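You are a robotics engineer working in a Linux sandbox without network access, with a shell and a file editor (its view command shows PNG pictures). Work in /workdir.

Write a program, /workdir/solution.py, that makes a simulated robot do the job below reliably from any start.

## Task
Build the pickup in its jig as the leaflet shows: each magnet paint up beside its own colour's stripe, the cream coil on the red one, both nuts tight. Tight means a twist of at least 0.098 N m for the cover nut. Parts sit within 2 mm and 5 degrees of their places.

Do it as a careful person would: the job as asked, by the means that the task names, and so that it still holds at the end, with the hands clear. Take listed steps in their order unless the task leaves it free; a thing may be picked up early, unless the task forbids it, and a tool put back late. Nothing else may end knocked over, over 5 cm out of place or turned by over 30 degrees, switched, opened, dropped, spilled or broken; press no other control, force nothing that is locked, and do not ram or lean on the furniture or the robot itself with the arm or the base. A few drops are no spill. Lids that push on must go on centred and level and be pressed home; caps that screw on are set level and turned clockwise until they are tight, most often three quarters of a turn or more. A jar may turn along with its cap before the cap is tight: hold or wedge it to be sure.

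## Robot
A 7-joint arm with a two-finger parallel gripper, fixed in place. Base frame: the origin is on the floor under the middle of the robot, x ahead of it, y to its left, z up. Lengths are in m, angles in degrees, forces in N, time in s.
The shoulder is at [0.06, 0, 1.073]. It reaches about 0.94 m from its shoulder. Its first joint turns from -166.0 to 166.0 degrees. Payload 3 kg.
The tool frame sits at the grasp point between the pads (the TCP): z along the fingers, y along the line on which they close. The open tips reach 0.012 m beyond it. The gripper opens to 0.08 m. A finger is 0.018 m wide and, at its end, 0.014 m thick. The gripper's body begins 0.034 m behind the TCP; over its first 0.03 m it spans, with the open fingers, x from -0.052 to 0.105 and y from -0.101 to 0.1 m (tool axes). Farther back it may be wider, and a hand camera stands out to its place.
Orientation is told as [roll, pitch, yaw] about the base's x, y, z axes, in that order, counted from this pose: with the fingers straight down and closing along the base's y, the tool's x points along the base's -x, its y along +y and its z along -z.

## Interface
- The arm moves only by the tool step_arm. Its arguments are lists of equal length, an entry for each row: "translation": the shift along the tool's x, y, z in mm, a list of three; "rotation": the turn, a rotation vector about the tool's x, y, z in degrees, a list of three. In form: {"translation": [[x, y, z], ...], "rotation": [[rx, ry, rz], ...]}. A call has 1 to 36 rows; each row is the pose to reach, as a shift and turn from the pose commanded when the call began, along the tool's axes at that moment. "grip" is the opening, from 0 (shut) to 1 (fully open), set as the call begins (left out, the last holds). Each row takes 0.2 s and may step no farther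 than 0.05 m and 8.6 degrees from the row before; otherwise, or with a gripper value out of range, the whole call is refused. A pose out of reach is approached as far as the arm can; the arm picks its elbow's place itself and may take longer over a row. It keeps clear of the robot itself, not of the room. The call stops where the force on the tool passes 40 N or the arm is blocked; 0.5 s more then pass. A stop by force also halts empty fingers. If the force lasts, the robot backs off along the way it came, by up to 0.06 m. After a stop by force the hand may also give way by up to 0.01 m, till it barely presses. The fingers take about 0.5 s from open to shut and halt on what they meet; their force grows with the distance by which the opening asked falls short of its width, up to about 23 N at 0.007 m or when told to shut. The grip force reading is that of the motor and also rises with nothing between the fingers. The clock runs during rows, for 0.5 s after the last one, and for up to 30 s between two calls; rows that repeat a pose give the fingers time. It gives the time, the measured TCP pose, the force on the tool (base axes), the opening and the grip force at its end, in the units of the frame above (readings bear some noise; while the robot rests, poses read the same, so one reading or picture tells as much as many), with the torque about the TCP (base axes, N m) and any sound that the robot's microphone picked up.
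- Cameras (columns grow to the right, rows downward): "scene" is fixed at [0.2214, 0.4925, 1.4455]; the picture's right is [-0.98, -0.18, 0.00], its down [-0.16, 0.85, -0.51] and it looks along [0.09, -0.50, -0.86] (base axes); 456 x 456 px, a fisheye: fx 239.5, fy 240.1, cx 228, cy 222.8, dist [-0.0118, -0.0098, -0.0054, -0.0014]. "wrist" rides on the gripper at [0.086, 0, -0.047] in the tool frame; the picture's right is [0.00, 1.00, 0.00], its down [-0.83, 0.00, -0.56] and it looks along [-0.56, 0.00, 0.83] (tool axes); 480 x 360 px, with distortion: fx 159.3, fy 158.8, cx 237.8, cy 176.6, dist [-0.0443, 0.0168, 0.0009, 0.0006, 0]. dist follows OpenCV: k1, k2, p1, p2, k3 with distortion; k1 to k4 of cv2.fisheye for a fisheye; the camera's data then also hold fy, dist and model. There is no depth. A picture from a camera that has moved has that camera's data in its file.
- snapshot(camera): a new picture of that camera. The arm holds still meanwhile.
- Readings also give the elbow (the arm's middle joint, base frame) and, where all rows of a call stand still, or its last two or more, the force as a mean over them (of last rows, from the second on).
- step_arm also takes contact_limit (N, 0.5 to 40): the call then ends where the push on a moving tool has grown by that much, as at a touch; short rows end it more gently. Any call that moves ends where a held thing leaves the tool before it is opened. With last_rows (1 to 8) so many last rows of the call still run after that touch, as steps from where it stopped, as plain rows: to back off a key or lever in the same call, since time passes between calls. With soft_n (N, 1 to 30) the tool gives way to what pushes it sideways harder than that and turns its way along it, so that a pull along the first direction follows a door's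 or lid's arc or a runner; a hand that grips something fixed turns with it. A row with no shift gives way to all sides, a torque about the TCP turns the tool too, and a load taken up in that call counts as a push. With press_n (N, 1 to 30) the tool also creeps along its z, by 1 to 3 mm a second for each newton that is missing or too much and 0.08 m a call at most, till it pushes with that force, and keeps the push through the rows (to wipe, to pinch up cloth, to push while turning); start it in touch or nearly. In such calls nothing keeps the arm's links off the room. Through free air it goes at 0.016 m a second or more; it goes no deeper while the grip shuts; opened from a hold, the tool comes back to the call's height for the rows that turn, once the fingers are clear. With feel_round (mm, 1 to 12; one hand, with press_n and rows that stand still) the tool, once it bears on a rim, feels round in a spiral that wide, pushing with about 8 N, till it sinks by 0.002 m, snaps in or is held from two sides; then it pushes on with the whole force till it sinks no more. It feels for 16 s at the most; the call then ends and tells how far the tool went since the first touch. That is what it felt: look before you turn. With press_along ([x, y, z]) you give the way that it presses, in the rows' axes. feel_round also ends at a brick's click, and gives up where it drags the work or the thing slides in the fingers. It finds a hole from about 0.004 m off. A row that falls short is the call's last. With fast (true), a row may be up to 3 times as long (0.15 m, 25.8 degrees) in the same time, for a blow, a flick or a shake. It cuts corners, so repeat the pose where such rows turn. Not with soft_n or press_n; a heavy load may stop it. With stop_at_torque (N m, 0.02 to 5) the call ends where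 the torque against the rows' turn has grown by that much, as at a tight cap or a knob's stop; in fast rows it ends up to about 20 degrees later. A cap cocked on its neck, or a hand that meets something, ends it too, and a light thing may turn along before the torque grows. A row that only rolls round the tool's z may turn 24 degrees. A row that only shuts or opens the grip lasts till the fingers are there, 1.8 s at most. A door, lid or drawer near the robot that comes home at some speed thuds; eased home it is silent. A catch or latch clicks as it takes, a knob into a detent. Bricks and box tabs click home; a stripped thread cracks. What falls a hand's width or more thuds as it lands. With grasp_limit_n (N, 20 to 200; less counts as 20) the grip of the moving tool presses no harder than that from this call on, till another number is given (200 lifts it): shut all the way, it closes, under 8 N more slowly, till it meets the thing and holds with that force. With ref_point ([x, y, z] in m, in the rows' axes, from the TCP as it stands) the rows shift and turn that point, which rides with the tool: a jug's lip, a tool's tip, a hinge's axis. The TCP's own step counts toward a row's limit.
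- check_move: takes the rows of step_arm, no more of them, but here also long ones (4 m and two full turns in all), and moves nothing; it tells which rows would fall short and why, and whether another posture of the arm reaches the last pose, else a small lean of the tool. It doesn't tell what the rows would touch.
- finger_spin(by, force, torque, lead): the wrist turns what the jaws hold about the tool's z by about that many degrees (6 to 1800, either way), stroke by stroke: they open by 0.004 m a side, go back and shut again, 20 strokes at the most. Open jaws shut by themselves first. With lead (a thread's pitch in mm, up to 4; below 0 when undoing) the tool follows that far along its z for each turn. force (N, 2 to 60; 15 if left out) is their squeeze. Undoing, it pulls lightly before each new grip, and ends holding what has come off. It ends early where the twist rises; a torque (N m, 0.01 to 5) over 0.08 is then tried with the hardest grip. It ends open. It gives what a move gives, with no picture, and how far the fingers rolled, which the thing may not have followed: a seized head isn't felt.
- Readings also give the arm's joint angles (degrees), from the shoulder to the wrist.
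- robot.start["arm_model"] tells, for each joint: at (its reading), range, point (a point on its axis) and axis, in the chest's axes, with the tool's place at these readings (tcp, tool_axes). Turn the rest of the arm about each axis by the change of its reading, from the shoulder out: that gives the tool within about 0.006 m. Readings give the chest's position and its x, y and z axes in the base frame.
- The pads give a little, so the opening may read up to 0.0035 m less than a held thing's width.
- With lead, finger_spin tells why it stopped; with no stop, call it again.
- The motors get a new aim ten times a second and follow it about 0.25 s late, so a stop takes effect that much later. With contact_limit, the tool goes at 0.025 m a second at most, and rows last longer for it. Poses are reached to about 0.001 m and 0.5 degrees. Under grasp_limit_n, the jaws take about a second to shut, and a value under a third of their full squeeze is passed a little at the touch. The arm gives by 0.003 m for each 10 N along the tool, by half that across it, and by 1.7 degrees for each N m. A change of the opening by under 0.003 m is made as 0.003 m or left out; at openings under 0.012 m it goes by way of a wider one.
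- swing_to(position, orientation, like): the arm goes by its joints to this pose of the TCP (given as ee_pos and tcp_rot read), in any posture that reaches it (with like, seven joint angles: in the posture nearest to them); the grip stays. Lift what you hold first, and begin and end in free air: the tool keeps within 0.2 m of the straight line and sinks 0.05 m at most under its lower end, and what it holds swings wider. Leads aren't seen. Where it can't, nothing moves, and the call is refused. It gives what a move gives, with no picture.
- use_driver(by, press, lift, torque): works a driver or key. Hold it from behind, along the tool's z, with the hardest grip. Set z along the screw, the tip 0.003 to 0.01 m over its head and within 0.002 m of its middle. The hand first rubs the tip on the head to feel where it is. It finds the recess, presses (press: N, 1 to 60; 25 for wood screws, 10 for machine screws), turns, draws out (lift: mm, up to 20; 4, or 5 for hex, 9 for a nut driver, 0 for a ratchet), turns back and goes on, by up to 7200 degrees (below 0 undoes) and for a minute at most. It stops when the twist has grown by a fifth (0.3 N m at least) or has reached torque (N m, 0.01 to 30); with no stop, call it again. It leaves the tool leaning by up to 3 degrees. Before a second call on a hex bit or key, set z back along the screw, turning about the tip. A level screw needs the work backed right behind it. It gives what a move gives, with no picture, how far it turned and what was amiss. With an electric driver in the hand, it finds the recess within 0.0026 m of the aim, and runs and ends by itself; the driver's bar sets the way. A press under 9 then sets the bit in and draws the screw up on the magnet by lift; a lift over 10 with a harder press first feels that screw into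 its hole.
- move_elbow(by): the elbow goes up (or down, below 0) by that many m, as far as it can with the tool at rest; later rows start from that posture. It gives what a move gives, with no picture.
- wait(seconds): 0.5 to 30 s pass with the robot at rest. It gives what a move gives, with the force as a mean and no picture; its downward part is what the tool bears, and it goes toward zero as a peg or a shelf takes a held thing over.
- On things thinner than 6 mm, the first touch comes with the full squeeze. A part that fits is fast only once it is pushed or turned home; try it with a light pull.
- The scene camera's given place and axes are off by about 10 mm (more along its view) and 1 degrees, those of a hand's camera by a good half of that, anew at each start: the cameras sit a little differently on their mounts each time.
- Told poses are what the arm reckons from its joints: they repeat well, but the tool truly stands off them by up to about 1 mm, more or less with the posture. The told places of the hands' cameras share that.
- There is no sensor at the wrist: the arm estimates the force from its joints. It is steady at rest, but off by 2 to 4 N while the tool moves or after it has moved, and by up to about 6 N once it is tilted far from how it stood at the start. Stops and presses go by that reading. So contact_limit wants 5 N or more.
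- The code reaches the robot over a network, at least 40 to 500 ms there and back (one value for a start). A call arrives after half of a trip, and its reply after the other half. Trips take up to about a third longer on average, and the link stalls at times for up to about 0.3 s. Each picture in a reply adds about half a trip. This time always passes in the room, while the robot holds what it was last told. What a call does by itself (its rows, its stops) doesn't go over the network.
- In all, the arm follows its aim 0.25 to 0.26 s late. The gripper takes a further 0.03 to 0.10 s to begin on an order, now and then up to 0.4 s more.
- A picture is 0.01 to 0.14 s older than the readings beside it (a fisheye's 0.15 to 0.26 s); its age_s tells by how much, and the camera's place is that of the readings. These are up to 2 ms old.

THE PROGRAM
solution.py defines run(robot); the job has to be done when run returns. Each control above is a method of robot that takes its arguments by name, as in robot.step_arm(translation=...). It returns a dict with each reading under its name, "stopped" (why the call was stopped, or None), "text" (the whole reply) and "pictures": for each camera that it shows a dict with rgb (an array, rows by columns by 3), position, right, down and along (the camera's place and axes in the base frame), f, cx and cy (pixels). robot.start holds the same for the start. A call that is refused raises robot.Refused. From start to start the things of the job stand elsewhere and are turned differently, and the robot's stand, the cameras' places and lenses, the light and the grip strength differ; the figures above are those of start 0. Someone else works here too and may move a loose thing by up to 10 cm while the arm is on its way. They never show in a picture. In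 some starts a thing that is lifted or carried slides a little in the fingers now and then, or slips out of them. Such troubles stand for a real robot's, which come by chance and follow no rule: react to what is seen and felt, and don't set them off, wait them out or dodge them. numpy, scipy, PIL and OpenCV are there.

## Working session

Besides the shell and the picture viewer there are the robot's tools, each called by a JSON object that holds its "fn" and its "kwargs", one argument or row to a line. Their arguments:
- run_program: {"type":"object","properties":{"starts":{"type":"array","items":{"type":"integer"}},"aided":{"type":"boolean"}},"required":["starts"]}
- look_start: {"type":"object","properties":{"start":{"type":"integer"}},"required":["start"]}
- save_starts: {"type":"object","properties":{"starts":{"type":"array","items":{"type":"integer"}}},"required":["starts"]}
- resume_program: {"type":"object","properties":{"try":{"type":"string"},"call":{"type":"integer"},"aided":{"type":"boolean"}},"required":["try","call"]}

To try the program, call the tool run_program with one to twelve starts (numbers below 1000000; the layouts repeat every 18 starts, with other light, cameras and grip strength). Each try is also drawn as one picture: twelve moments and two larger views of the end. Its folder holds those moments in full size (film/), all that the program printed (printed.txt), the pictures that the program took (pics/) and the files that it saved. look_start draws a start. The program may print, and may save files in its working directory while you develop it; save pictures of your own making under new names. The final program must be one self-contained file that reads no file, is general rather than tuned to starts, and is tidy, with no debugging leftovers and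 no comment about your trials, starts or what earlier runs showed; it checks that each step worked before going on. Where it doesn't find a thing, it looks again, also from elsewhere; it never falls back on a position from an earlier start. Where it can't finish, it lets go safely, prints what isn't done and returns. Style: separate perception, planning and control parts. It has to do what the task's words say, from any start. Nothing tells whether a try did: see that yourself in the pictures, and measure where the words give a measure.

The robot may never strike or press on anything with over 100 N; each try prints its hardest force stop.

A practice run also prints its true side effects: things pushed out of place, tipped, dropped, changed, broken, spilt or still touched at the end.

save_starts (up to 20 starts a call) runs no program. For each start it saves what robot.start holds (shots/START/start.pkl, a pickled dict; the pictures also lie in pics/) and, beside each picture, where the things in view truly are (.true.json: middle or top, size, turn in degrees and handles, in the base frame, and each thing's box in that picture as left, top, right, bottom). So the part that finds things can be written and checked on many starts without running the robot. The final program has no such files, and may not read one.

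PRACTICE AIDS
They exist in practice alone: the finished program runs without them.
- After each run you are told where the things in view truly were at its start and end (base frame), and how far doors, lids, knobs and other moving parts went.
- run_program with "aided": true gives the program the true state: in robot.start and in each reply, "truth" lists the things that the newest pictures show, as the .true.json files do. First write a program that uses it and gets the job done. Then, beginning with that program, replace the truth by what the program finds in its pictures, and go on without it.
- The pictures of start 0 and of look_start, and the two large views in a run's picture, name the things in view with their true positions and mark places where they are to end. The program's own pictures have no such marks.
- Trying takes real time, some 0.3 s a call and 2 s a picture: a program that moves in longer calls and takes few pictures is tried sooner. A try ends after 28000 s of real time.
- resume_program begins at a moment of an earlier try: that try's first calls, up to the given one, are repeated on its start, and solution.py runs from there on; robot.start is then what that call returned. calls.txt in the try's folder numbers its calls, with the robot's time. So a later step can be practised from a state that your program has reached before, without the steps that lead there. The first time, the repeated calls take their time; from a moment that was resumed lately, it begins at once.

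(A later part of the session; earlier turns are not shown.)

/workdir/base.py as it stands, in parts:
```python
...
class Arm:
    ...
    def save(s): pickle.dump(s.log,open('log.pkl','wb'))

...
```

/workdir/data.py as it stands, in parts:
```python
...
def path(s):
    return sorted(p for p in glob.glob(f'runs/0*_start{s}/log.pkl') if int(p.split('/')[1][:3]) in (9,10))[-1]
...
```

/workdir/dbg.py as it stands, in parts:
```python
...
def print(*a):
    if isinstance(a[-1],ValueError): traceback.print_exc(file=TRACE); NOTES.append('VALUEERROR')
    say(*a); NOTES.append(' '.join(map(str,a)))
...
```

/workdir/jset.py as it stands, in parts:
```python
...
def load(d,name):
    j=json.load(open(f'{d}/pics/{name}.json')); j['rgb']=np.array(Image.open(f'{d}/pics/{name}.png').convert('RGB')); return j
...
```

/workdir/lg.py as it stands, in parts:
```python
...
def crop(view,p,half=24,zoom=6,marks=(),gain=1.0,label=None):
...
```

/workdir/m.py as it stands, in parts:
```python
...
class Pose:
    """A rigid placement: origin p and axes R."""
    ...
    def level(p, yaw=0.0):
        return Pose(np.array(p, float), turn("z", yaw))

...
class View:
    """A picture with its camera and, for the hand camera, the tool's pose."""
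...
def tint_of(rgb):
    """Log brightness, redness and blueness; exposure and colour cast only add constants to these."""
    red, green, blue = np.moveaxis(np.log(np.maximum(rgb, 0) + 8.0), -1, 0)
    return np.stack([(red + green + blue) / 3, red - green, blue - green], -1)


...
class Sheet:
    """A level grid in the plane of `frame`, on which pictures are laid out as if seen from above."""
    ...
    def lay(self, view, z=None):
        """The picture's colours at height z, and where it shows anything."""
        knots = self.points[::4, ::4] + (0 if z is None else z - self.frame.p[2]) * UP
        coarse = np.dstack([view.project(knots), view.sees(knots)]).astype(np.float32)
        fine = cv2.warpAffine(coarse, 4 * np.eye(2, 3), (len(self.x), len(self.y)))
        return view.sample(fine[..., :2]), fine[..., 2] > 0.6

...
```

View /workdir/runs/066_start1108/film.png

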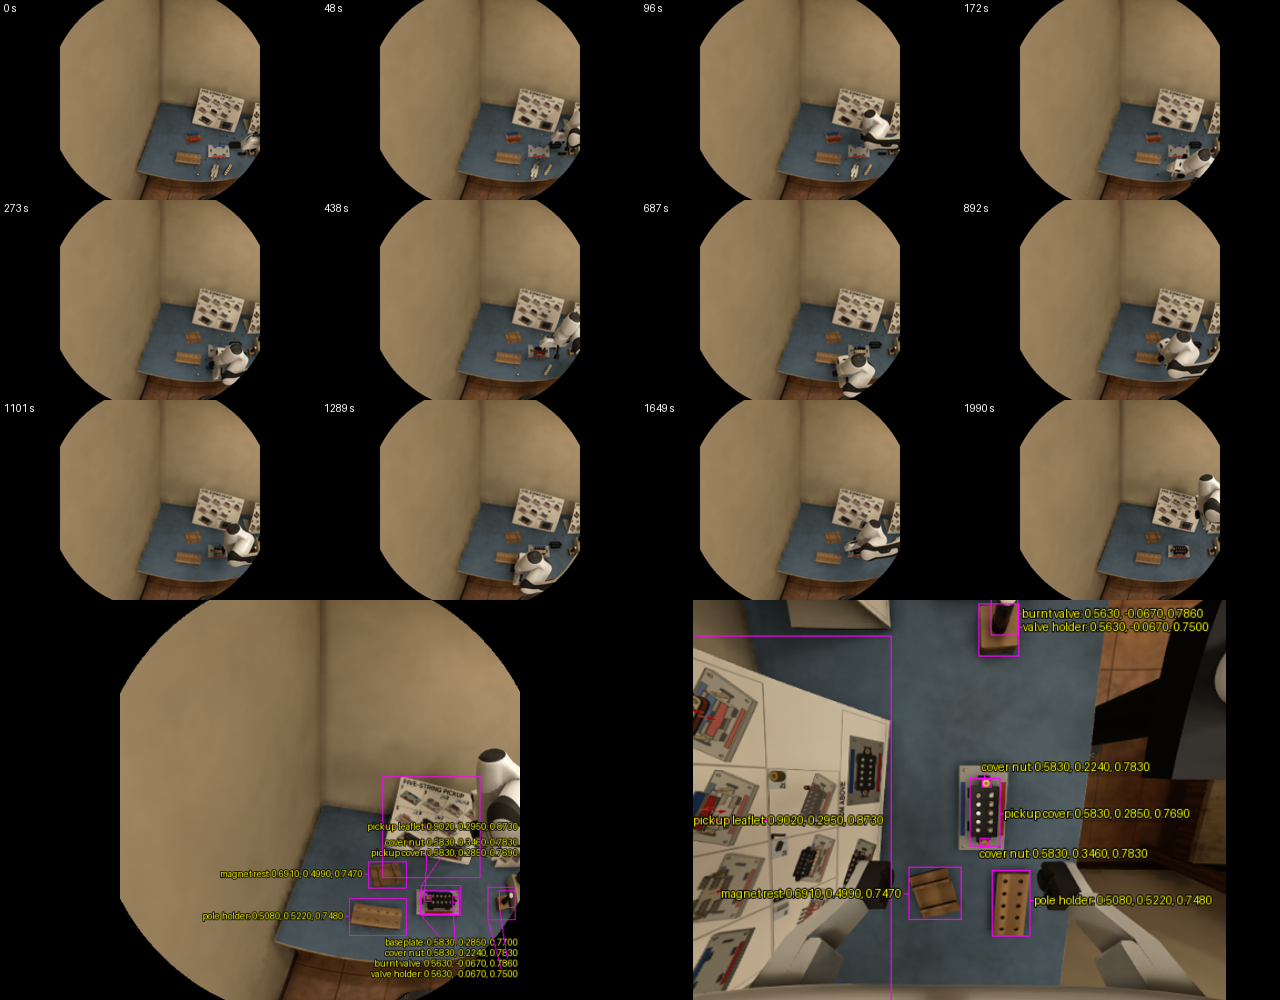

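```bash
cd /workdir; cat > t106.py <<'E'
import sys,glob,json,os,pickle,numpy as np,cv2
from PIL import Image
import m
JIGS=pickle.load(open('jigs.pkl','rb'))
rows=[]
for d in sorted(sum([glob.glob(f'runs/{a}_start*') for a in sys.argv[2:]],[])):
    s=int(d.split('start')[1]); j=JIGS[s%18]; jig=m.Pose.level([j[0],j[1],m.JIG_Z],j[2])
    names=sorted(glob.glob(d+'/pics/*_wrist.json'),key=lambda n:int(os.path.basename(n).split('_')[0]))
    J=[json.load(open(n)) for n in names]
    ref=np.array(J[-1]['position']); 
    idx=[i for i,x in enumerate(J) if np.linalg.norm(np.array(x['position'])-ref)<0.006]
    # stages: first 6 work looks, the 4th last and the last
    pick=idx[:7]+[idx[-4],idx[-1]]
    ims=[]
    for i in pick:
        x=dict(J[i]); x['rgb']=np.array(Image.open(names[i][:-4]+'png').convert('RGB'))
        sh=m.Sheet(jig,0.082,0.055,0.00085); c,_=sh.lay(m.View(x),m.JIG_Z+0.01)
        c=c[::-1]; c=255*(np.clip(c,0,None)/np.percentile(c,99.5)).clip(0,1)**0.75
        ims.append(c.astype(np.uint8))
    r=np.ascontiguousarray(np.hstack(ims)); cv2.putText(r,str(s),(2,12),0,0.45,(255,255,0),1); rows.append(r); print(s,len(idx))
Image.fromarray(np.vstack(rows)).save(sys.argv[1])
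E
python t106.py v/final66.png 066
```

```text
1106 19
1107 22
1108 25
1109 20
1110 20
1111 25
```

View /workdir/v/final66.png

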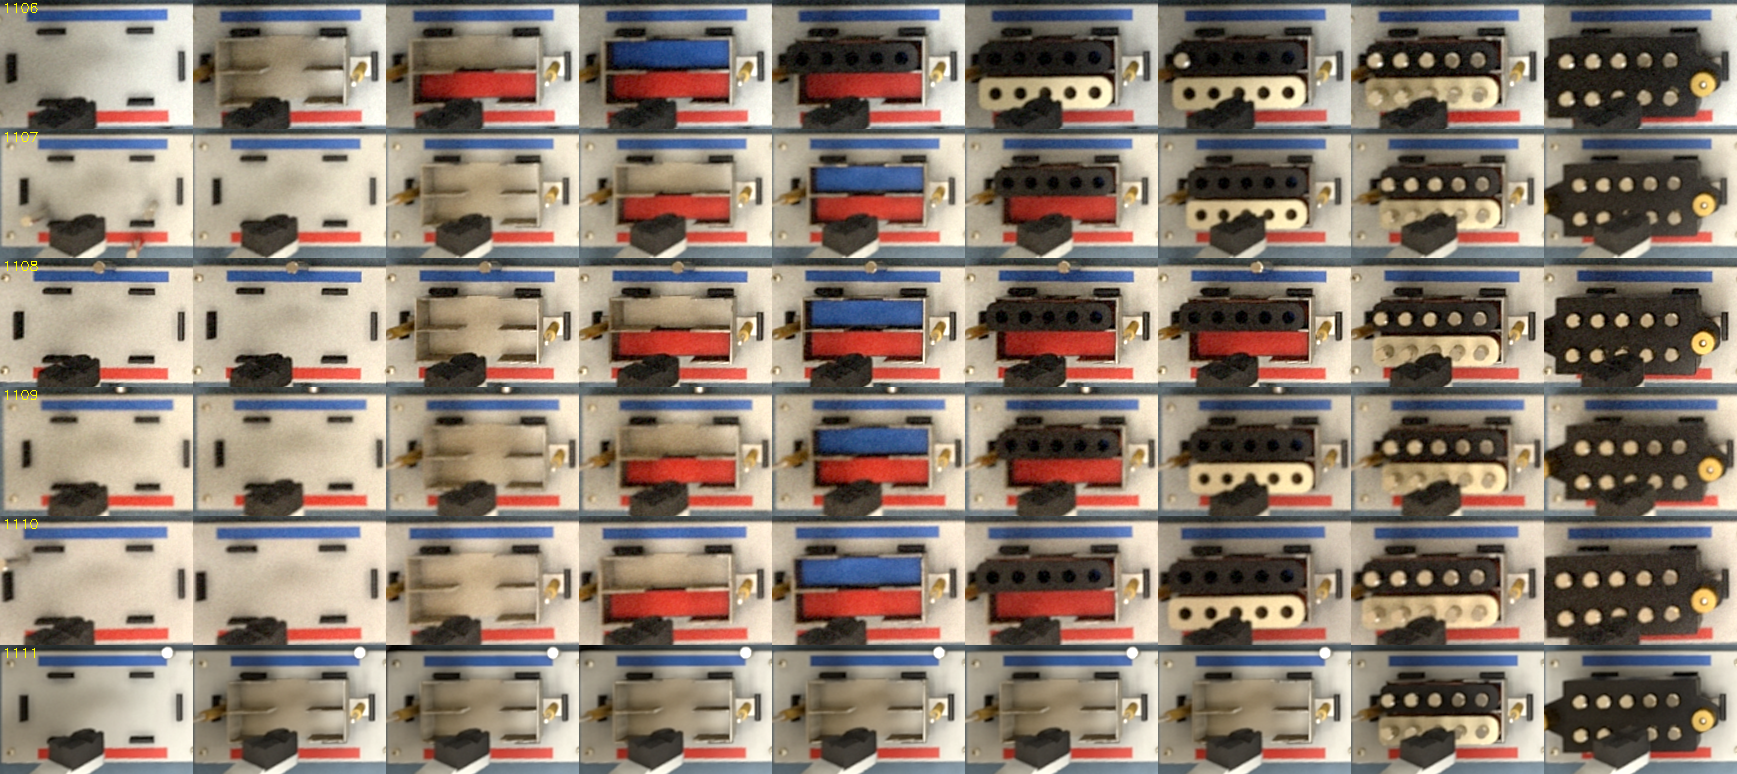

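```bash
cd /workdir; sed -e 's/pick=idx\[:7\]+\[idx\[-4\],idx\[-1\]\]/pick=idx[5:12]+[idx[-4],idx[-1]]/' -e "s/f'runs\/{a}_start\*'/f'runs\/{a}'/" t106.py > t107.py; python t107.py v/f1111.png 066_start1111; md5sum solution.py m_v11.py
```

```text
1111 25
24082f792b8a5c526b5cee5bdbfda2b4  solution.py
24082f792b8a5c526b5cee5bdbfda2b4  m_v11.py
```

View /workdir/v/f1111.png

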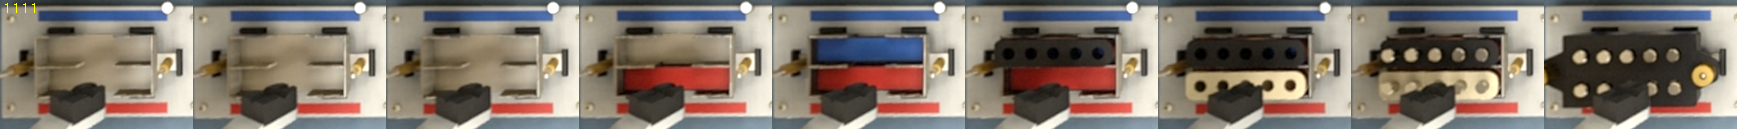

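{"fn": "run_program", "kwargs": {
  "starts": [1112,1113,1114,1115,1116,1117]
}}

```text
start 1112: the program ran to its end; ended at 1769 s after 889 calls; force stops 0; side effects: none; picture: runs/067_start1112/film.png
truly, at the start (base frame, m): baseplate middle [0.502, 0.455, 0.758], turned -94.0 degrees; red magnet middle [0.723, 0.522, 0.757], turned -117.0 degrees; cream coil middle [0.53, 0.148, 0.747], turned -150.0 degrees; blue magnet middle [0.771, 0.497, 0.757], turned -117.0 degrees; black coil middle [0.615, 0.135, 0.747], turned -76.0 degrees; pole piece middle [0.647, 0.542, 0.75], turned 50.0 degrees; pole piece middle [0.678, 0.613, 0.75], turned -118.0 degrees; pole piece middle [0.575, 0.629, 0.75], turned -5.0 degrees; pole piece middle [0.502, 0.56, 0.75], turned -70.0 degrees; pole piece middle [0.597, 0.363, 0.75], turned -17.0 degrees; pickup cover middle [0.708, 0.07, 0.748], turned -97.0 degrees; cover nut middle [0.797, 0.234, 0.745], turned 65.0 degrees; pole holder middle [0.598, 0.49, 0.748], turned -90.0 degrees
truly, at the end (base frame, m): baseplate middle [0.683, 0.285, 0.77], turned -90.0 degrees; pickup cover middle [0.683, 0.284, 0.769], turned -90.0 degrees; cover nut middle [0.683, 0.346, 0.783], turned 149.0 degrees; cover nut middle [0.683, 0.224, 0.783], turned 167.0 degrees; pickup leaflet middle [0.95, 0.277, 0.873], turned -89.0 degrees; magnet rest middle [0.747, 0.51, 0.747], turned -117.0 degrees; pole holder middle [0.598, 0.49, 0.748], turned -90.0 degrees; burnt valve middle [0.663, -0.067, 0.786], turned -90.0 degrees; valve holder middle [0.663, -0.067, 0.75], turned -86.0 degrees
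Setback: the cover isn't where it was seen
The pickup is built.

start 1113: the program ran to its end; ended at 1999 s after 1006 calls; force stops 0; side effects: none; picture: runs/067_start1113/film.png
truly, at the start (base frame, m): baseplate middle [0.384, 0.325, 0.758], turned 139.0 degrees; red magnet middle [0.432, 0.583, 0.757], turned -48.0 degrees; cream coil middle [0.584, 0.176, 0.747], turned 8.0 degrees; blue magnet middle [0.471, 0.619, 0.757], turned -48.0 degrees; black coil middle [0.516, 0.27, 0.747], turned -11.0 degrees; pole piece middle [0.14, 0.468, 0.75], turned -122.0 degrees; pole piece middle [0.216, 0.416, 0.75], turned 91.0 degrees; pole piece middle [0.278, 0.522, 0.76], turned -94.0 degrees; pole piece middle [0.282, 0.336, 0.75], turned -82.0 degrees; pole piece middle [0.301, 0.386, 0.75], turned 151.0 degrees; pole piece middle [0.344, 0.551, 0.75], turned -51.0 degrees; pickup cover middle [0.655, 0.271, 0.748], turned -48.0 degrees; pole holder middle [0.289, 0.486, 0.748], turned -45.0 degrees
truly, at the end (base frame, m): pickup cover middle [0.494, 0.402, 0.769], turned -45.0 degrees; cover nut middle [0.451, 0.445, 0.783], turned -46.0 degrees; cover nut middle [0.537, 0.359, 0.783], turned 17.0 degrees; pickup leaflet middle [0.652, 0.691, 0.873], turned -51.0 degrees; magnet rest middle [0.451, 0.601, 0.747], turned -48.0 degrees; pole holder middle [0.289, 0.486, 0.748], turned -45.0 degrees; burnt valve middle [0.728, 0.138, 0.786], turned -45.0 degrees; valve holder middle [0.728, 0.138, 0.75], turned -41.0 degrees
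Setback: the fingers met something over the black coil
Setback: the fingers met something over the black coil
Setback: the cover isn't where it was seen
The pickup is built.

start 1114: the program ran to its end; ended at 2400 s after 1061 calls; force stops 0; side effects: none; picture: runs/067_start1114/film.png
truly, at the start (base frame, m): baseplate middle [0.187, 0.497, 0.758], turned -42.0 degrees; red magnet middle [0.255, 0.746, 0.757], turned -31.0 degrees; cream coil middle [0.453, 0.311, 0.747], turned 6.0 degrees; blue magnet middle [0.283, 0.792, 0.757], turned -31.0 degrees; black coil middle [0.5, 0.376, 0.747], turned -43.0 degrees; pole piece middle [0.421, 0.713, 0.75], turned -131.0 degrees; pole piece middle [0.299, 0.521, 0.75], turned -55.0 degrees; pole piece middle [0.46, 0.66, 0.75], turned -82.0 degrees; pole piece middle [0.324, 0.458, 0.75], turned 85.0 degrees; pole piece middle [0.385, 0.408, 0.75], turned 67.0 degrees; pole piece middle [0.308, 0.419, 0.75], turned 173.0 degrees; pole piece middle [0.326, 0.672, 0.745], turned -135.0 degrees; pole piece middle [0.277, 0.449, 0.75], turned 109.0 degrees; pickup cover middle [0.543, 0.439, 0.748], turned -48.0 degrees; cover nut middle [0.535, 0.529, 0.745], turned 59.0 degrees; cover nut middle [0.659, 0.441, 0.745], turned -129.0 degrees
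truly, at the end (base frame, m): baseplate middle [0.388, 0.578, 0.77], turned -45.0 degrees; pickup cover middle [0.388, 0.578, 0.769], turned -45.0 degrees; cover nut middle [0.345, 0.621, 0.783], turned 52.0 degrees; cover nut middle [0.431, 0.535, 0.783], turned -105.0 degrees; pickup leaflet middle [0.646, 0.753, 0.873], turned -34.0 degrees; magnet rest middle [0.269, 0.769, 0.747], turned -31.0 degrees; pole holder middle [0.183, 0.663, 0.748], turned -45.0 degrees; burnt valve middle [0.622, 0.315, 0.786], turned -45.0 degrees; valve holder middle [0.622, 0.315, 0.75], turned -41.0 degrees
Setback: the cream coil has slipped from the fingers
Setback: the cream coil has slipped from the fingers
Setback: the nut has slipped from the fingers
The pickup is built.

start 1115: the program ran to its end; ended at 1946 s after 813 calls; force stops 0; side effects: none; picture: runs/067_start1115/film.png
truly, at the start (base frame, m): baseplate middle [0.374, 0.25, 0.758], turned -167.0 degrees; red magnet middle [0.446, 0.528, 0.757], turned -54.0 degrees; cream coil middle [0.589, 0.073, 0.747], turned 98.0 degrees; blue magnet middle [0.49, 0.56, 0.757], turned -54.0 degrees; black coil middle [0.607, 0.211, 0.747], turned -111.0 degrees; pole piece middle [0.523, 0.45, 0.75], turned -171.0 degrees; pole piece middle [0.563, 0.448, 0.75], turned -82.0 degrees; pole piece middle [0.581, 0.411, 0.75], turned -139.0 degrees; pole piece middle [0.265, 0.311, 0.75], turned -150.0 degrees; pole piece middle [0.337, 0.51, 0.75], turned -17.0 degrees; pole piece middle [0.405, 0.406, 0.75], turned 139.0 degrees; pole piece middle [0.573, 0.258, 0.745], turned -136.0 degrees; pickup cover middle [0.795, 0.219, 0.748], turned -139.0 degrees; cover nut middle [0.618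, 0.457, 0.745], turned 3.0 degrees; cover nut middle [0.678, 0.197, 0.745], turned -62.0 degrees; pole holder middle [0.289, 0.416, 0.748], turned -45.0 degrees
truly, at the end (base frame, m): baseplate middle [0.494, 0.331, 0.77], turned -45.0 degrees; pickup cover middle [0.495, 0.331, 0.769], turned -45.0 degrees; cover nut middle [0.451, 0.374, 0.783], turned 58.0 degrees; cover nut middle [0.537, 0.288, 0.783], turned -2.0 degrees; pickup leaflet middle [0.734, 0.559, 0.873], turned -49.0 degrees; magnet rest middle [0.468, 0.544, 0.747], turned -54.0 degrees; pole holder middle [0.289, 0.416, 0.748], turned -45.0 degrees; burnt valve middle [0.728, 0.068, 0.786], turned -45.0 degrees; valve holder middle [0.728, 0.068, 0.75], turned -41.0 degrees
The pickup is built.

start 1116: the program ran to its end; ended at 1411 s after 781 calls; force stops 0; side effects: none; picture: runs/067_start1116/film.png
truly, at the start (base frame, m): baseplate middle [0.313, 0.402, 0.758], turned 144.0 degrees; red magnet middle [0.283, 0.62, 0.757], turned -43.0 degrees; cream coil middle [0.411, 0.239, 0.747], turned 138.0 degrees; blue magnet middle [0.32, 0.66, 0.757], turned -43.0 degrees; black coil middle [0.494, 0.247, 0.747], turned 145.0 degrees; pole piece middle [0.211, 0.412, 0.75], turned -146.0 degrees; pole piece middle [0.179, 0.473, 0.75], turned 177.0 degrees; pole piece middle [0.153, 0.457, 0.75], turned -82.0 degrees; pole piece middle [0.1, 0.58, 0.75], turned 120.0 degrees; pole piece middle [0.119, 0.517, 0.75], turned 156.0 degrees; pole piece middle [0.343, 0.776, 0.75], turned 97.0 degrees; pole piece middle [0.091, 0.618, 0.75], turned 150.0 degrees; pole piece middle [0.369, 0.305, 0.75], turned 88.0 degrees; pickup cover middle [0.572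, 0.373, 0.748], turned -9.0 degrees; cover nut middle [0.742, 0.382, 0.745], turned 174.0 degrees; pole holder middle [0.218, 0.557, 0.748], turned -45.0 degrees
truly, at the end (base frame, m): baseplate middle [0.423, 0.472, 0.77], turned 135.0 degrees; pickup cover middle [0.423, 0.472, 0.769], turned -46.0 degrees; cover nut middle [0.466, 0.429, 0.783], turned -104.0 degrees; cover nut middle [0.38, 0.515, 0.783], turned 156.0 degrees; pickup leaflet middle [0.614, 0.664, 0.873], turned -48.0 degrees; magnet rest middle [0.302, 0.64, 0.747], turned -43.0 degrees; pole holder middle [0.218, 0.557, 0.748], turned -45.0 degrees; burnt valve middle [0.658, 0.209, 0.786], turned -45.0 degrees; valve holder middle [0.658, 0.209, 0.75], turned -41.0 degrees
The pickup is built.

start 1117: the program ran to its end; ended at 1950 s after 939 calls; force stops 0; side effects: none; picture: runs/067_start1117/film.png
truly, at the start (base frame, m): baseplate middle [0.262, 0.376, 0.758], turned -153.0 degrees; red magnet middle [0.202, 0.631, 0.757], turned -42.0 degrees; cream coil middle [0.36, 0.245, 0.747], turned 34.0 degrees; blue magnet middle [0.238, 0.672, 0.757], turned -42.0 degrees; black coil middle [0.523, 0.336, 0.747], turned -173.0 degrees; pole piece middle [0.148, 0.387, 0.75], turned -150.0 degrees; pole piece middle [0.385, 0.626, 0.75], turned -118.0 degrees; pole piece middle [0.292, 0.581, 0.75], turned 114.0 degrees; pole piece middle [0.129, 0.772, 0.75], turned 140.0 degrees; pole piece middle [0.017, 0.636, 0.75], turned 35.0 degrees; pole piece middle [0.369, 0.566, 0.75], turned -177.0 degrees; pole piece middle [0.107, 0.457, 0.75], turned 2.0 degrees; pole piece middle [0.326, 0.508, 0.762], turned 40.0 degrees; pole piece middle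 [0.139, 0.626, 0.75], turned 107.0 degrees; pole piece middle [0.384, 0.561, 0.745], turned 139.0 degrees; pickup cover middle [0.458, 0.498, 0.748], turned 129.0 degrees
truly, at the end (base frame, m): pickup cover middle [0.352, 0.473, 0.769], turned 135.0 degrees; cover nut middle [0.395, 0.43, 0.783], turned 99.0 degrees; cover nut middle [0.309, 0.515, 0.783], turned 153.0 degrees; pickup leaflet middle [0.502, 0.726, 0.873], turned -53.0 degrees; magnet rest middle [0.22, 0.651, 0.747], turned -42.0 degrees; pole holder middle [0.147, 0.557, 0.748], turned -45.0 degrees; burnt valve middle [0.587, 0.209, 0.786], turned -45.0 degrees; valve holder middle [0.587, 0.209, 0.75], turned -41.0 degrees
Setback: the black coil has slipped from the fingers
The pickup is built.
```

```bash
cd /workdir; python - <<'E'
s=open('t106.py').read()
s=s.replace("pick=idx[:7]+[idx[-4],idx[-1]]","""def crop(i):
        x=dict(J[i]); x['rgb']=np.array(Image.open(names[i][:-4]+'png').convert('RGB'))
        return m.tint_of(m.Sheet(jig,0.03,0.016,0.002).lay(m.View(x),m.JIG_Z+0.008)[0])
    T=[crop(i) for i in idx]; both=[float(np.median(t[-5:,:,2]-t[-5:,:,1])) for t in T]
    k=int(np.argmax(both)); pick=idx[k-1:k+5]+[idx[-5],idx[-4],idx[-1]]""")
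open('t108.py','w').write(s)
E
python t108.py v/final67.png 067
```

```text
1112 21
1113 23
1114 25
1115 20
1116 20
1117 23
```

View /workdir/v/final67.png

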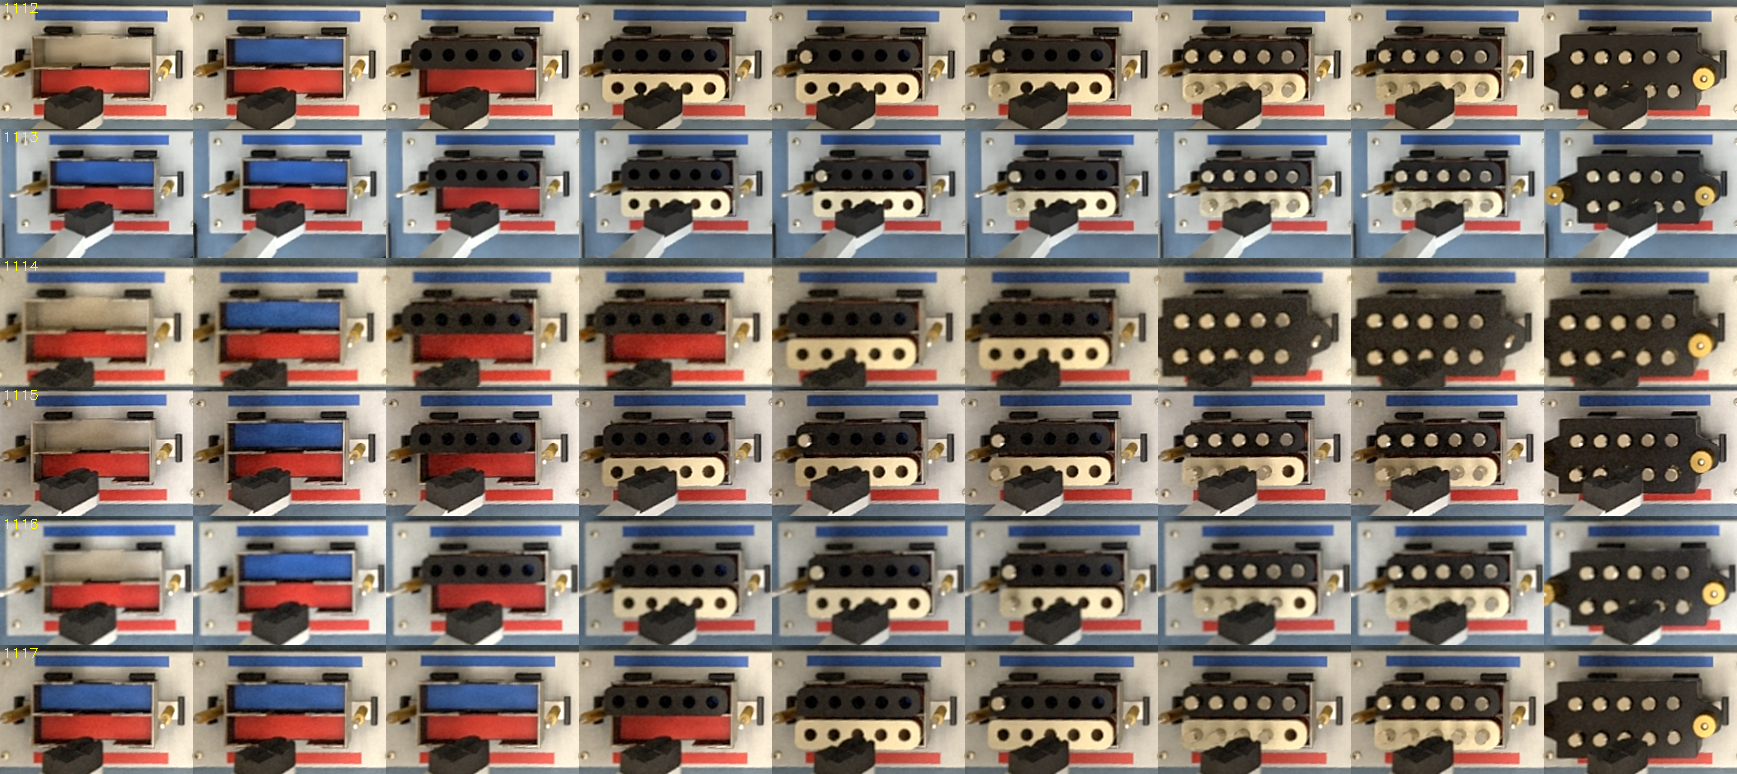

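{"fn": "run_program", "kwargs": {
  "starts": [1118,1119,1138,1121,1122,1123]
}}

```text
start 1118: the program ran to its end; ended at 1462 s after 789 calls; force stops 0; side effects: none; picture: runs/068_start1118/film.png
truly, at the start (base frame, m): baseplate middle [0.467, 0.143, 0.758], turned -57.0 degrees; red magnet middle [0.447, 0.437, 0.757], turned -38.0 degrees; cream coil middle [0.676, -0.031, 0.747], turned -66.0 degrees; blue magnet middle [0.48, 0.479, 0.757], turned -38.0 degrees; black coil middle [0.591, 0.067, 0.747], turned 93.0 degrees; pole piece middle [0.314, 0.457, 0.75], turned -130.0 degrees; pole piece middle [0.243, 0.38, 0.75], turned 52.0 degrees; pole piece middle [0.617, 0.319, 0.75], turned 151.0 degrees; pole piece middle [0.579, 0.397, 0.75], turned 39.0 degrees; pole piece middle [0.345, 0.207, 0.75], turned 108.0 degrees; pole piece middle [0.349, 0.447, 0.75], turned -108.0 degrees; pole piece middle [0.408, 0.226, 0.75], turned -31.0 degrees; pole piece middle [0.564, 0.239, 0.762], turned -143.0 degrees; pickup cover middle [0.736, 0.166, 0.748], turned -37.0 degrees; cover nut middle [0.722, 0.334, 0.745], turned -80.0 degrees; pole holder middle [0.359, 0.345, 0.748], turned -45.0 degrees
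truly, at the end (base frame, m): baseplate middle [0.564, 0.26, 0.77], turned -45.0 degrees; pickup cover middle [0.564, 0.26, 0.769], turned -44.0 degrees; cover nut middle [0.521, 0.303, 0.783], turned -20.0 degrees; cover nut middle [0.608, 0.218, 0.783], turned -45.0 degrees; pickup leaflet middle [0.736, 0.512, 0.873], turned -44.0 degrees; magnet rest middle [0.463, 0.458, 0.747], turned -38.0 degrees; pole holder middle [0.359, 0.345, 0.748], turned -45.0 degrees; burnt valve middle [0.799, -0.003, 0.786], turned -45.0 degrees; valve holder middle [0.799, -0.003, 0.75], turned -41.0 degrees
The pickup is built.

start 1119: the program ran to its end; ended at 1988 s after 1059 calls; force stops 0; side effects: none; picture: runs/068_start1119/film.png
truly, at the start (base frame, m): baseplate middle [0.593, 0.153, 0.758], turned 21.0 degrees; red magnet middle [0.747, 0.446, 0.757], turned -103.0 degrees; cream coil middle [0.606, -0.092, 0.747], turned 38.0 degrees; blue magnet middle [0.8, 0.434, 0.757], turned -103.0 degrees; black coil middle [0.619, 0.032, 0.747], turned 122.0 degrees; pole piece middle [0.558, -0.019, 0.75], turned 164.0 degrees; pickup cover middle [0.753, -0.033, 0.748], turned 82.0 degrees; pole holder middle [0.648, 0.39, 0.748], turned -90.0 degrees
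truly, at the end (base frame, m): pickup cover middle [0.733, 0.186, 0.769], turned -90.0 degrees; cover nut middle [0.733, 0.124, 0.783], turned -125.0 degrees; cover nut middle [0.733, 0.246, 0.783], turned 111.0 degrees; pickup leaflet middle [1.035, 0.117, 0.873], turned -94.0 degrees; pole holder middle [0.648, 0.39, 0.748], turned -90.0 degrees; magnet rest middle [0.773, 0.44, 0.747], turned -103.0 degrees; burnt valve middle [0.713, -0.167, 0.786], turned -90.0 degrees; valve holder middle [0.713, -0.167, 0.75], turned -86.0 degrees
Setback: the red magnet isn't seen in its seat
Setback: the black coil isn't felt in its seat
The pickup is built.

start 1138: the program ran to its end; ended at 2622 s after 1297 calls; force stops 0; side effects: none; picture: runs/068_start1138/film.png
truly, at the start (base frame, m): baseplate middle [0.28, 0.476, 0.758], turned 61.0 degrees; red magnet middle [0.296, 0.791, 0.757], turned -23.0 degrees; cream coil middle [0.387, 0.346, 0.747], turned -100.0 degrees; blue magnet middle [0.317, 0.841, 0.757], turned -23.0 degrees; black coil middle [0.495, 0.38, 0.747], turned -51.0 degrees; pole piece middle [0.43, 0.643, 0.75], turned 177.0 degrees; pole piece middle [0.404, 0.702, 0.75], turned 45.0 degrees; pole piece middle [0.368, 0.622, 0.762], turned -4.0 degrees; pole piece middle [0.374, 0.544, 0.762], turned 123.0 degrees; pole piece middle [0.409, 0.538, 0.762], turned 162.0 degrees; pole piece middle [0.268, 0.589, 0.75], turned 45.0 degrees; pickup cover middle [0.572, 0.451, 0.748], turned -64.0 degrees; cover nut middle [0.595, 0.574, 0.745], turned 33.0 degrees; cover nut middle [0.679, 0.366, 0.745], turned -108.0 degrees; cage nut middle [0.699, 0.216, 0.905], turned -45.0 degrees; rectifier valve middle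 [0.725, 0.19, 0.843], turned -45.0 degrees
truly, at the end (base frame, m): pickup cover middle [0.387, 0.579, 0.769], turned 136.0 degrees; cover nut middle [0.344, 0.621, 0.783], turned 95.0 degrees; cover nut middle [0.431, 0.536, 0.783], turned 148.0 degrees; pickup leaflet middle [0.67, 0.736, 0.873], turned -51.0 degrees; magnet rest middle [0.31, 0.817, 0.747], turned -22.0 degrees; pole holder middle [0.182, 0.663, 0.748], turned -45.0 degrees; burnt valve middle [0.622, 0.315, 0.786], turned -45.0 degrees; valve holder middle [0.622, 0.315, 0.75], turned -41.0 degrees
Setback: the pole piece has slipped from the fingers
Setback: the red magnet has slipped from the fingers
Setback: the fingers met something over the black coil
Setback: the pole piece has slipped from the fingers
The pickup is built.

start 1121: the program ran to its end; ended at 2335 s after 1236 calls; force stops 0; side effects: none; picture: runs/068_start1121/film.png
truly, at the start (base frame, m): baseplate middle [0.504, 0.247, 0.758], turned -96.0 degrees; red magnet middle [0.734, 0.499, 0.757], turned -91.0 degrees; cream coil middle [0.515, 0.011, 0.747], turned 144.0 degrees; blue magnet middle [0.788, 0.498, 0.757], turned -91.0 degrees; black coil middle [0.491, 0.119, 0.747], turned -177.0 degrees; pole piece middle [0.633, 0.236, 0.762], turned 139.0 degrees; pole piece middle [0.632, 0.613, 0.75], turned -81.0 degrees; pole piece middle [0.747, 0.315, 0.75], turned -144.0 degrees; pole piece middle [0.456, 0.492, 0.75], turned 73.0 degrees; pole piece middle [0.47, 0.576, 0.75], turned 99.0 degrees; pole piece middle [0.447, 0.44, 0.75], turned -151.0 degrees; pole piece middle [0.434, 0.207, 0.75], turned 161.0 degrees; pole piece middle [0.674, 0.502, 0.75], turned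 57.0 degrees; pole piece middle [0.537, 0.155, 0.75], turned 134.0 degrees; pole piece middle [0.562, 0.37, 0.75], turned 102.0 degrees; pickup cover middle [0.668, 0.08, 0.748], turned -56.0 degrees
truly, at the end (base frame, m): baseplate middle [0.633, 0.285, 0.77], turned -90.0 degrees; pickup cover middle [0.633, 0.285, 0.769], turned -89.0 degrees; cover nut middle [0.633, 0.224, 0.783], turned -18.0 degrees; cover nut middle [0.633, 0.346, 0.783], turned 33.0 degrees; pickup leaflet middle [0.929, 0.192, 0.873], turned -101.0 degrees; magnet rest middle [0.76, 0.502, 0.747], turned -90.0 degrees; pole holder middle [0.548, 0.49, 0.748], turned -90.0 degrees; burnt valve middle [0.613, -0.067, 0.786], turned -90.0 degrees; valve holder middle [0.613, -0.067, 0.75], turned -86.0 degrees
Setback: the pole piece has slipped from the fingers
Setback: the pole piece has slipped from the fingers
Setback: the pole piece has slipped from the fingers
Setback: the nut has slipped from the fingers
The pickup is built.

start 1122: the program ran to its end; ended at 1844 s after 1029 calls; force stops 2, the hardest at 40 N; side effects: none; picture: runs/068_start1122/film.png
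truly, at the start (base frame, m): baseplate middle [0.356, 0.314, 0.758], turned -5.0 degrees; red magnet middle [0.379, 0.57, 0.757], turned -45.0 degrees; cream coil middle [0.629, 0.083, 0.747], turned 78.0 degrees; blue magnet middle [0.417, 0.608, 0.757], turned -45.0 degrees; black coil middle [0.49, 0.202, 0.747], turned -70.0 degrees; pole piece middle [0.506, 0.292, 0.75], turned -4.0 degrees; pole piece middle [0.607, 0.362, 0.75], turned 49.0 degrees; pole piece middle [0.514, 0.358, 0.762], turned -43.0 degrees; pole piece middle [0.628, 0.464, 0.75], turned 179.0 degrees; pole piece middle [0.511, 0.405, 0.762], turned 64.0 degrees; pole piece middle [0.563, 0.528, 0.75], turned 15.0 degrees; pole piece middle [0.594, 0.428, 0.75], turned -125.0 degrees; pole piece middle [0.542, 0.14, 0.75], turned -133.0 degrees; pickup cover middle [0.645, 0.262, 0.748], turned -58.0 degrees; cover nut middle [0.682, 0.454, 0.745], turned -58.0 degrees; cover nut middle [0.675, 0.346, 0.745], turned -160.0 degrees
truly, at the end (base frame, m): pickup cover middle [0.494, 0.401, 0.769], turned 135.0 degrees; cover nut middle [0.537, 0.359, 0.783], turned 2.0 degrees; cover nut middle [0.45, 0.444, 0.783], turned -133.0 degrees; pickup leaflet middle [0.75, 0.584, 0.873], turned -49.0 degrees; magnet rest middle [0.398, 0.589, 0.747], turned -45.0 degrees; pole holder middle [0.289, 0.486, 0.748], turned -45.0 degrees; burnt valve middle [0.728, 0.138, 0.786], turned -45.0 degrees; valve holder middle [0.728, 0.138, 0.75], turned -41.0 degrees
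Setback: the cream coil isn't where it was seen
Setback: the pole piece has slipped from the fingers
Setback: the nut isn't where it was seen
The pickup is built.

start 1123: the program ran to its end; ended at 1795 s after 973 calls; force stops 0; side effects: none; picture: runs/068_start1123/film.png
truly, at the start (base frame, m): baseplate middle [0.231, 0.439, 0.758], turned 56.0 degrees; red magnet middle [0.207, 0.725, 0.757], turned -68.0 degrees; cream coil middle [0.503, 0.233, 0.747], turned 100.0 degrees; blue magnet middle [0.257, 0.746, 0.757], turned -68.0 degrees; black coil middle [0.333, 0.378, 0.747], turned -21.0 degrees; pole piece middle [0.073, 0.72, 0.75], turned -104.0 degrees; pole piece middle [0.185, 0.825, 0.75], turned 97.0 degrees; pole piece middle [0.239, 0.352, 0.75], turned -28.0 degrees; pole piece middle [0.332, 0.544, 0.762], turned -40.0 degrees; pole piece middle [0.298, 0.637, 0.745], turned 45.0 degrees; pole piece middle [0.259, 0.617, 0.75], turned 70.0 degrees; pole piece middle [0.018, 0.64, 0.75], turned 105.0 degrees; pole piece middle [0.376, 0.53, 0.762], turned 8.0 degrees; pickup cover middle [0.524, 0.421, 0.748], turned -64.0 degrees; cover nut middle [0.494, 0.571, 0.745], turned -60.0 degrees; pole holder middle [0.147, 0.628, 0.748], turned -45.0 degrees
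truly, at the end (base frame, m): baseplate middle [0.352, 0.543, 0.77], turned 135.0 degrees; pickup cover middle [0.353, 0.543, 0.769], turned -45.0 degrees; cover nut middle [0.309, 0.587, 0.783], turned -24.0 degrees; cover nut middle [0.395, 0.5, 0.783], turned -81.0 degrees; pickup leaflet middle [0.49, 0.827, 0.873], turned -34.0 degrees; magnet rest middle [0.232, 0.735, 0.747], turned -68.0 degrees; pole holder middle [0.147, 0.628, 0.748], turned -45.0 degrees; burnt valve middle [0.587, 0.28, 0.786], turned -45.0 degrees; valve holder middle [0.587, 0.28, 0.75], turned -41.0 degrees
Setback: the arm fell short of its aim
The pickup is built.
```

```bash
cd /workdir; grep -n -i "stop\|force" runs/066_start1110/calls.txt | head; grep -n finger_spin runs/066_start1110/calls.txt; cat runs/067_start1113/printed.txt
```

```text
688:688 1033.3 s finger_spin
689:689 1081.1 s finger_spin
690:690 1128.7 s finger_spin
691:691 1194.3 s finger_spin
742:742 1310.4 s finger_spin
743:743 1357.3 s finger_spin
744:744 1404.5 s finger_spin
745:745 1478.6 s finger_spin
Setback: the fingers met something over the black coil
Setback: the fingers met something over the black coil
Setback: the cover isn't where it was seen
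The pickup is built.
```

```bash
cd /workdir; python t108.py v/final68.png 068; grep -n -B1 -A1 finger_spin runs/068_start1122/calls.txt | cut -d' ' -f1-5 | tr '\n' ';'; echo; grep finger_spin runs/068_start1123/calls.txt | tr '\n' ';'; echo; grep -h -c "passed its limit" runs/0[45]*/trace.txt runs/06*/trace.txt 2>/dev/null | paste -sd+ | bc; grep -h "passed its limit" runs/05*/trace.txt runs/06*/trace.txt | awk '{print $3}' | sort | uniq -c
```

```text
1118 20
1119 25
1121 27
1122 24
1123 22
1138 29
879-879 1250.8 s snapshot;880:880 1290.3 s finger_spin;881:881 1337.7 s finger_spin;882:882 1384.9 s finger_spin;883:883 1440.0 s finger_spin;884-884 1444.5 s step_arm;--;985-985 1585.2 s snapshot;986:986 1625.0 s finger_spin;987:987 1672.5 s finger_spin;988:988 1719.7 s finger_spin;989:989 1786.6 s finger_spin;990-990 1787.4 s step_arm;
876 1302.2 s finger_spin;877 1348.5 s finger_spin;878 1394.8 s finger_spin;879 1463.9 s finger_spin;930 1573.5 s finger_spin;931 1618.9 s finger_spin;932 1664.2 s finger_spin;933 1738.2 s finger_spin;
      1 finger_spin
     13 step_armbash: bc: command not found
```

View /workdir/v/final68.png

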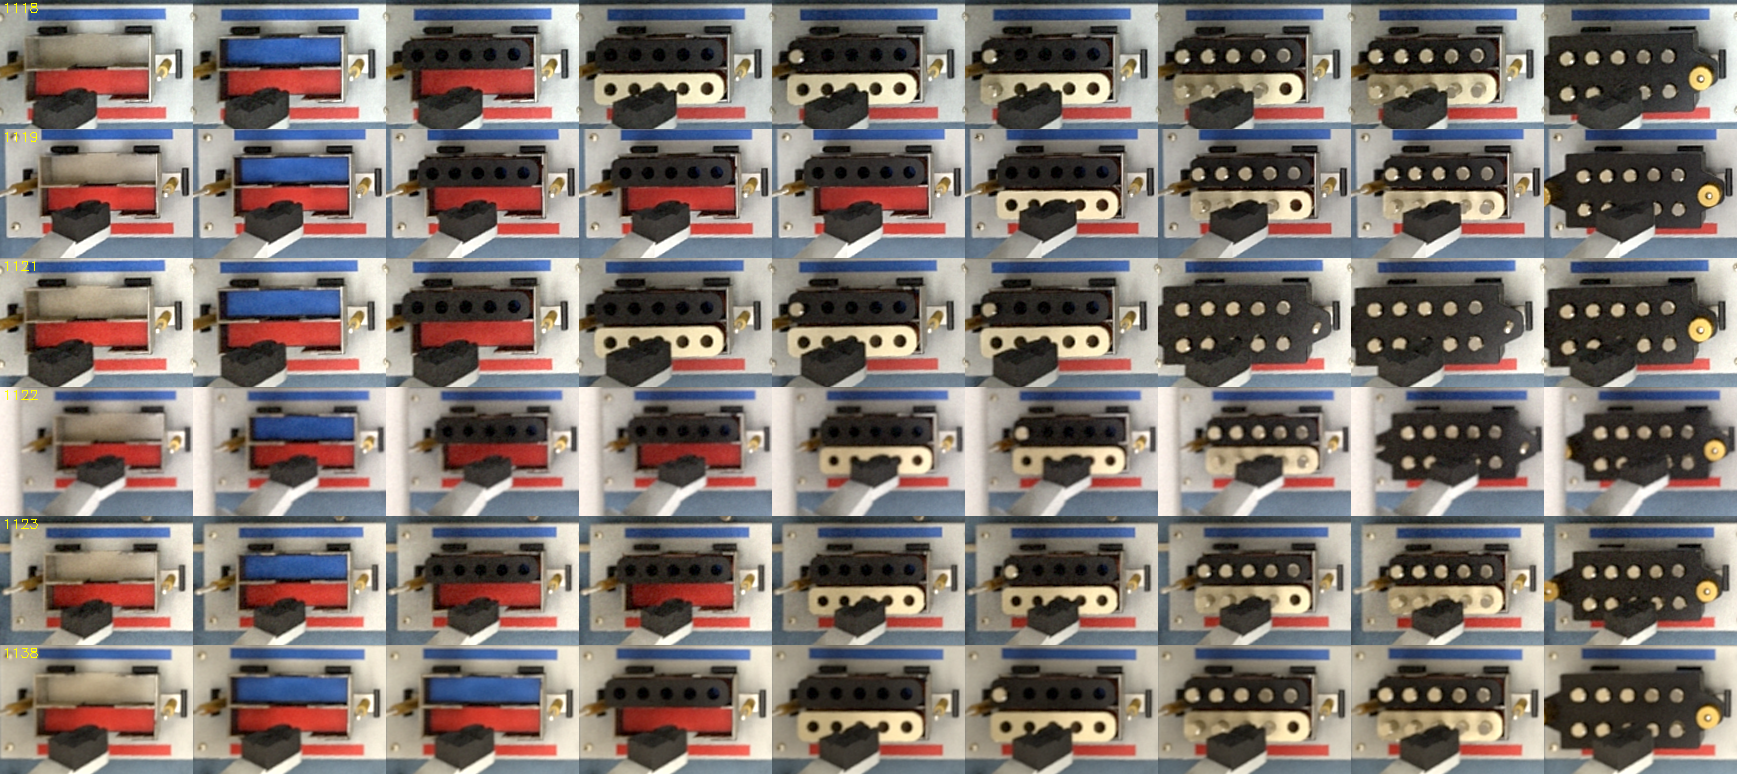

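```bash
cd /workdir; md5sum solution.py runs/066_start1106/solution.py runs/068_start1123/solution.py; cat runs/06[678]_*/printed.txt | sed -E 's/the (lying )?(pole piece|red magnet|cream coil|black coil|nut|cover)/the PART/' | sort | uniq -c; grep -l slipped runs/06[678]_*/printed.txt | wc -l
```

```text
24082f792b8a5c526b5cee5bdbfda2b4  solution.py
24082f792b8a5c526b5cee5bdbfda2b4  runs/066_start1106/solution.py
24082f792b8a5c526b5cee5bdbfda2b4  runs/068_start1123/solution.py
     16 Setback: the PART has slipped from the fingers
      2 Setback: the PART isn't felt in its seat
      1 Setback: the PART isn't seen in its seat
      4 Setback: the PART isn't where it was seen
      2 Setback: the arm fell short of its aim
      3 Setback: the fingers met something over the PART
     18 The pickup is built.
7
```

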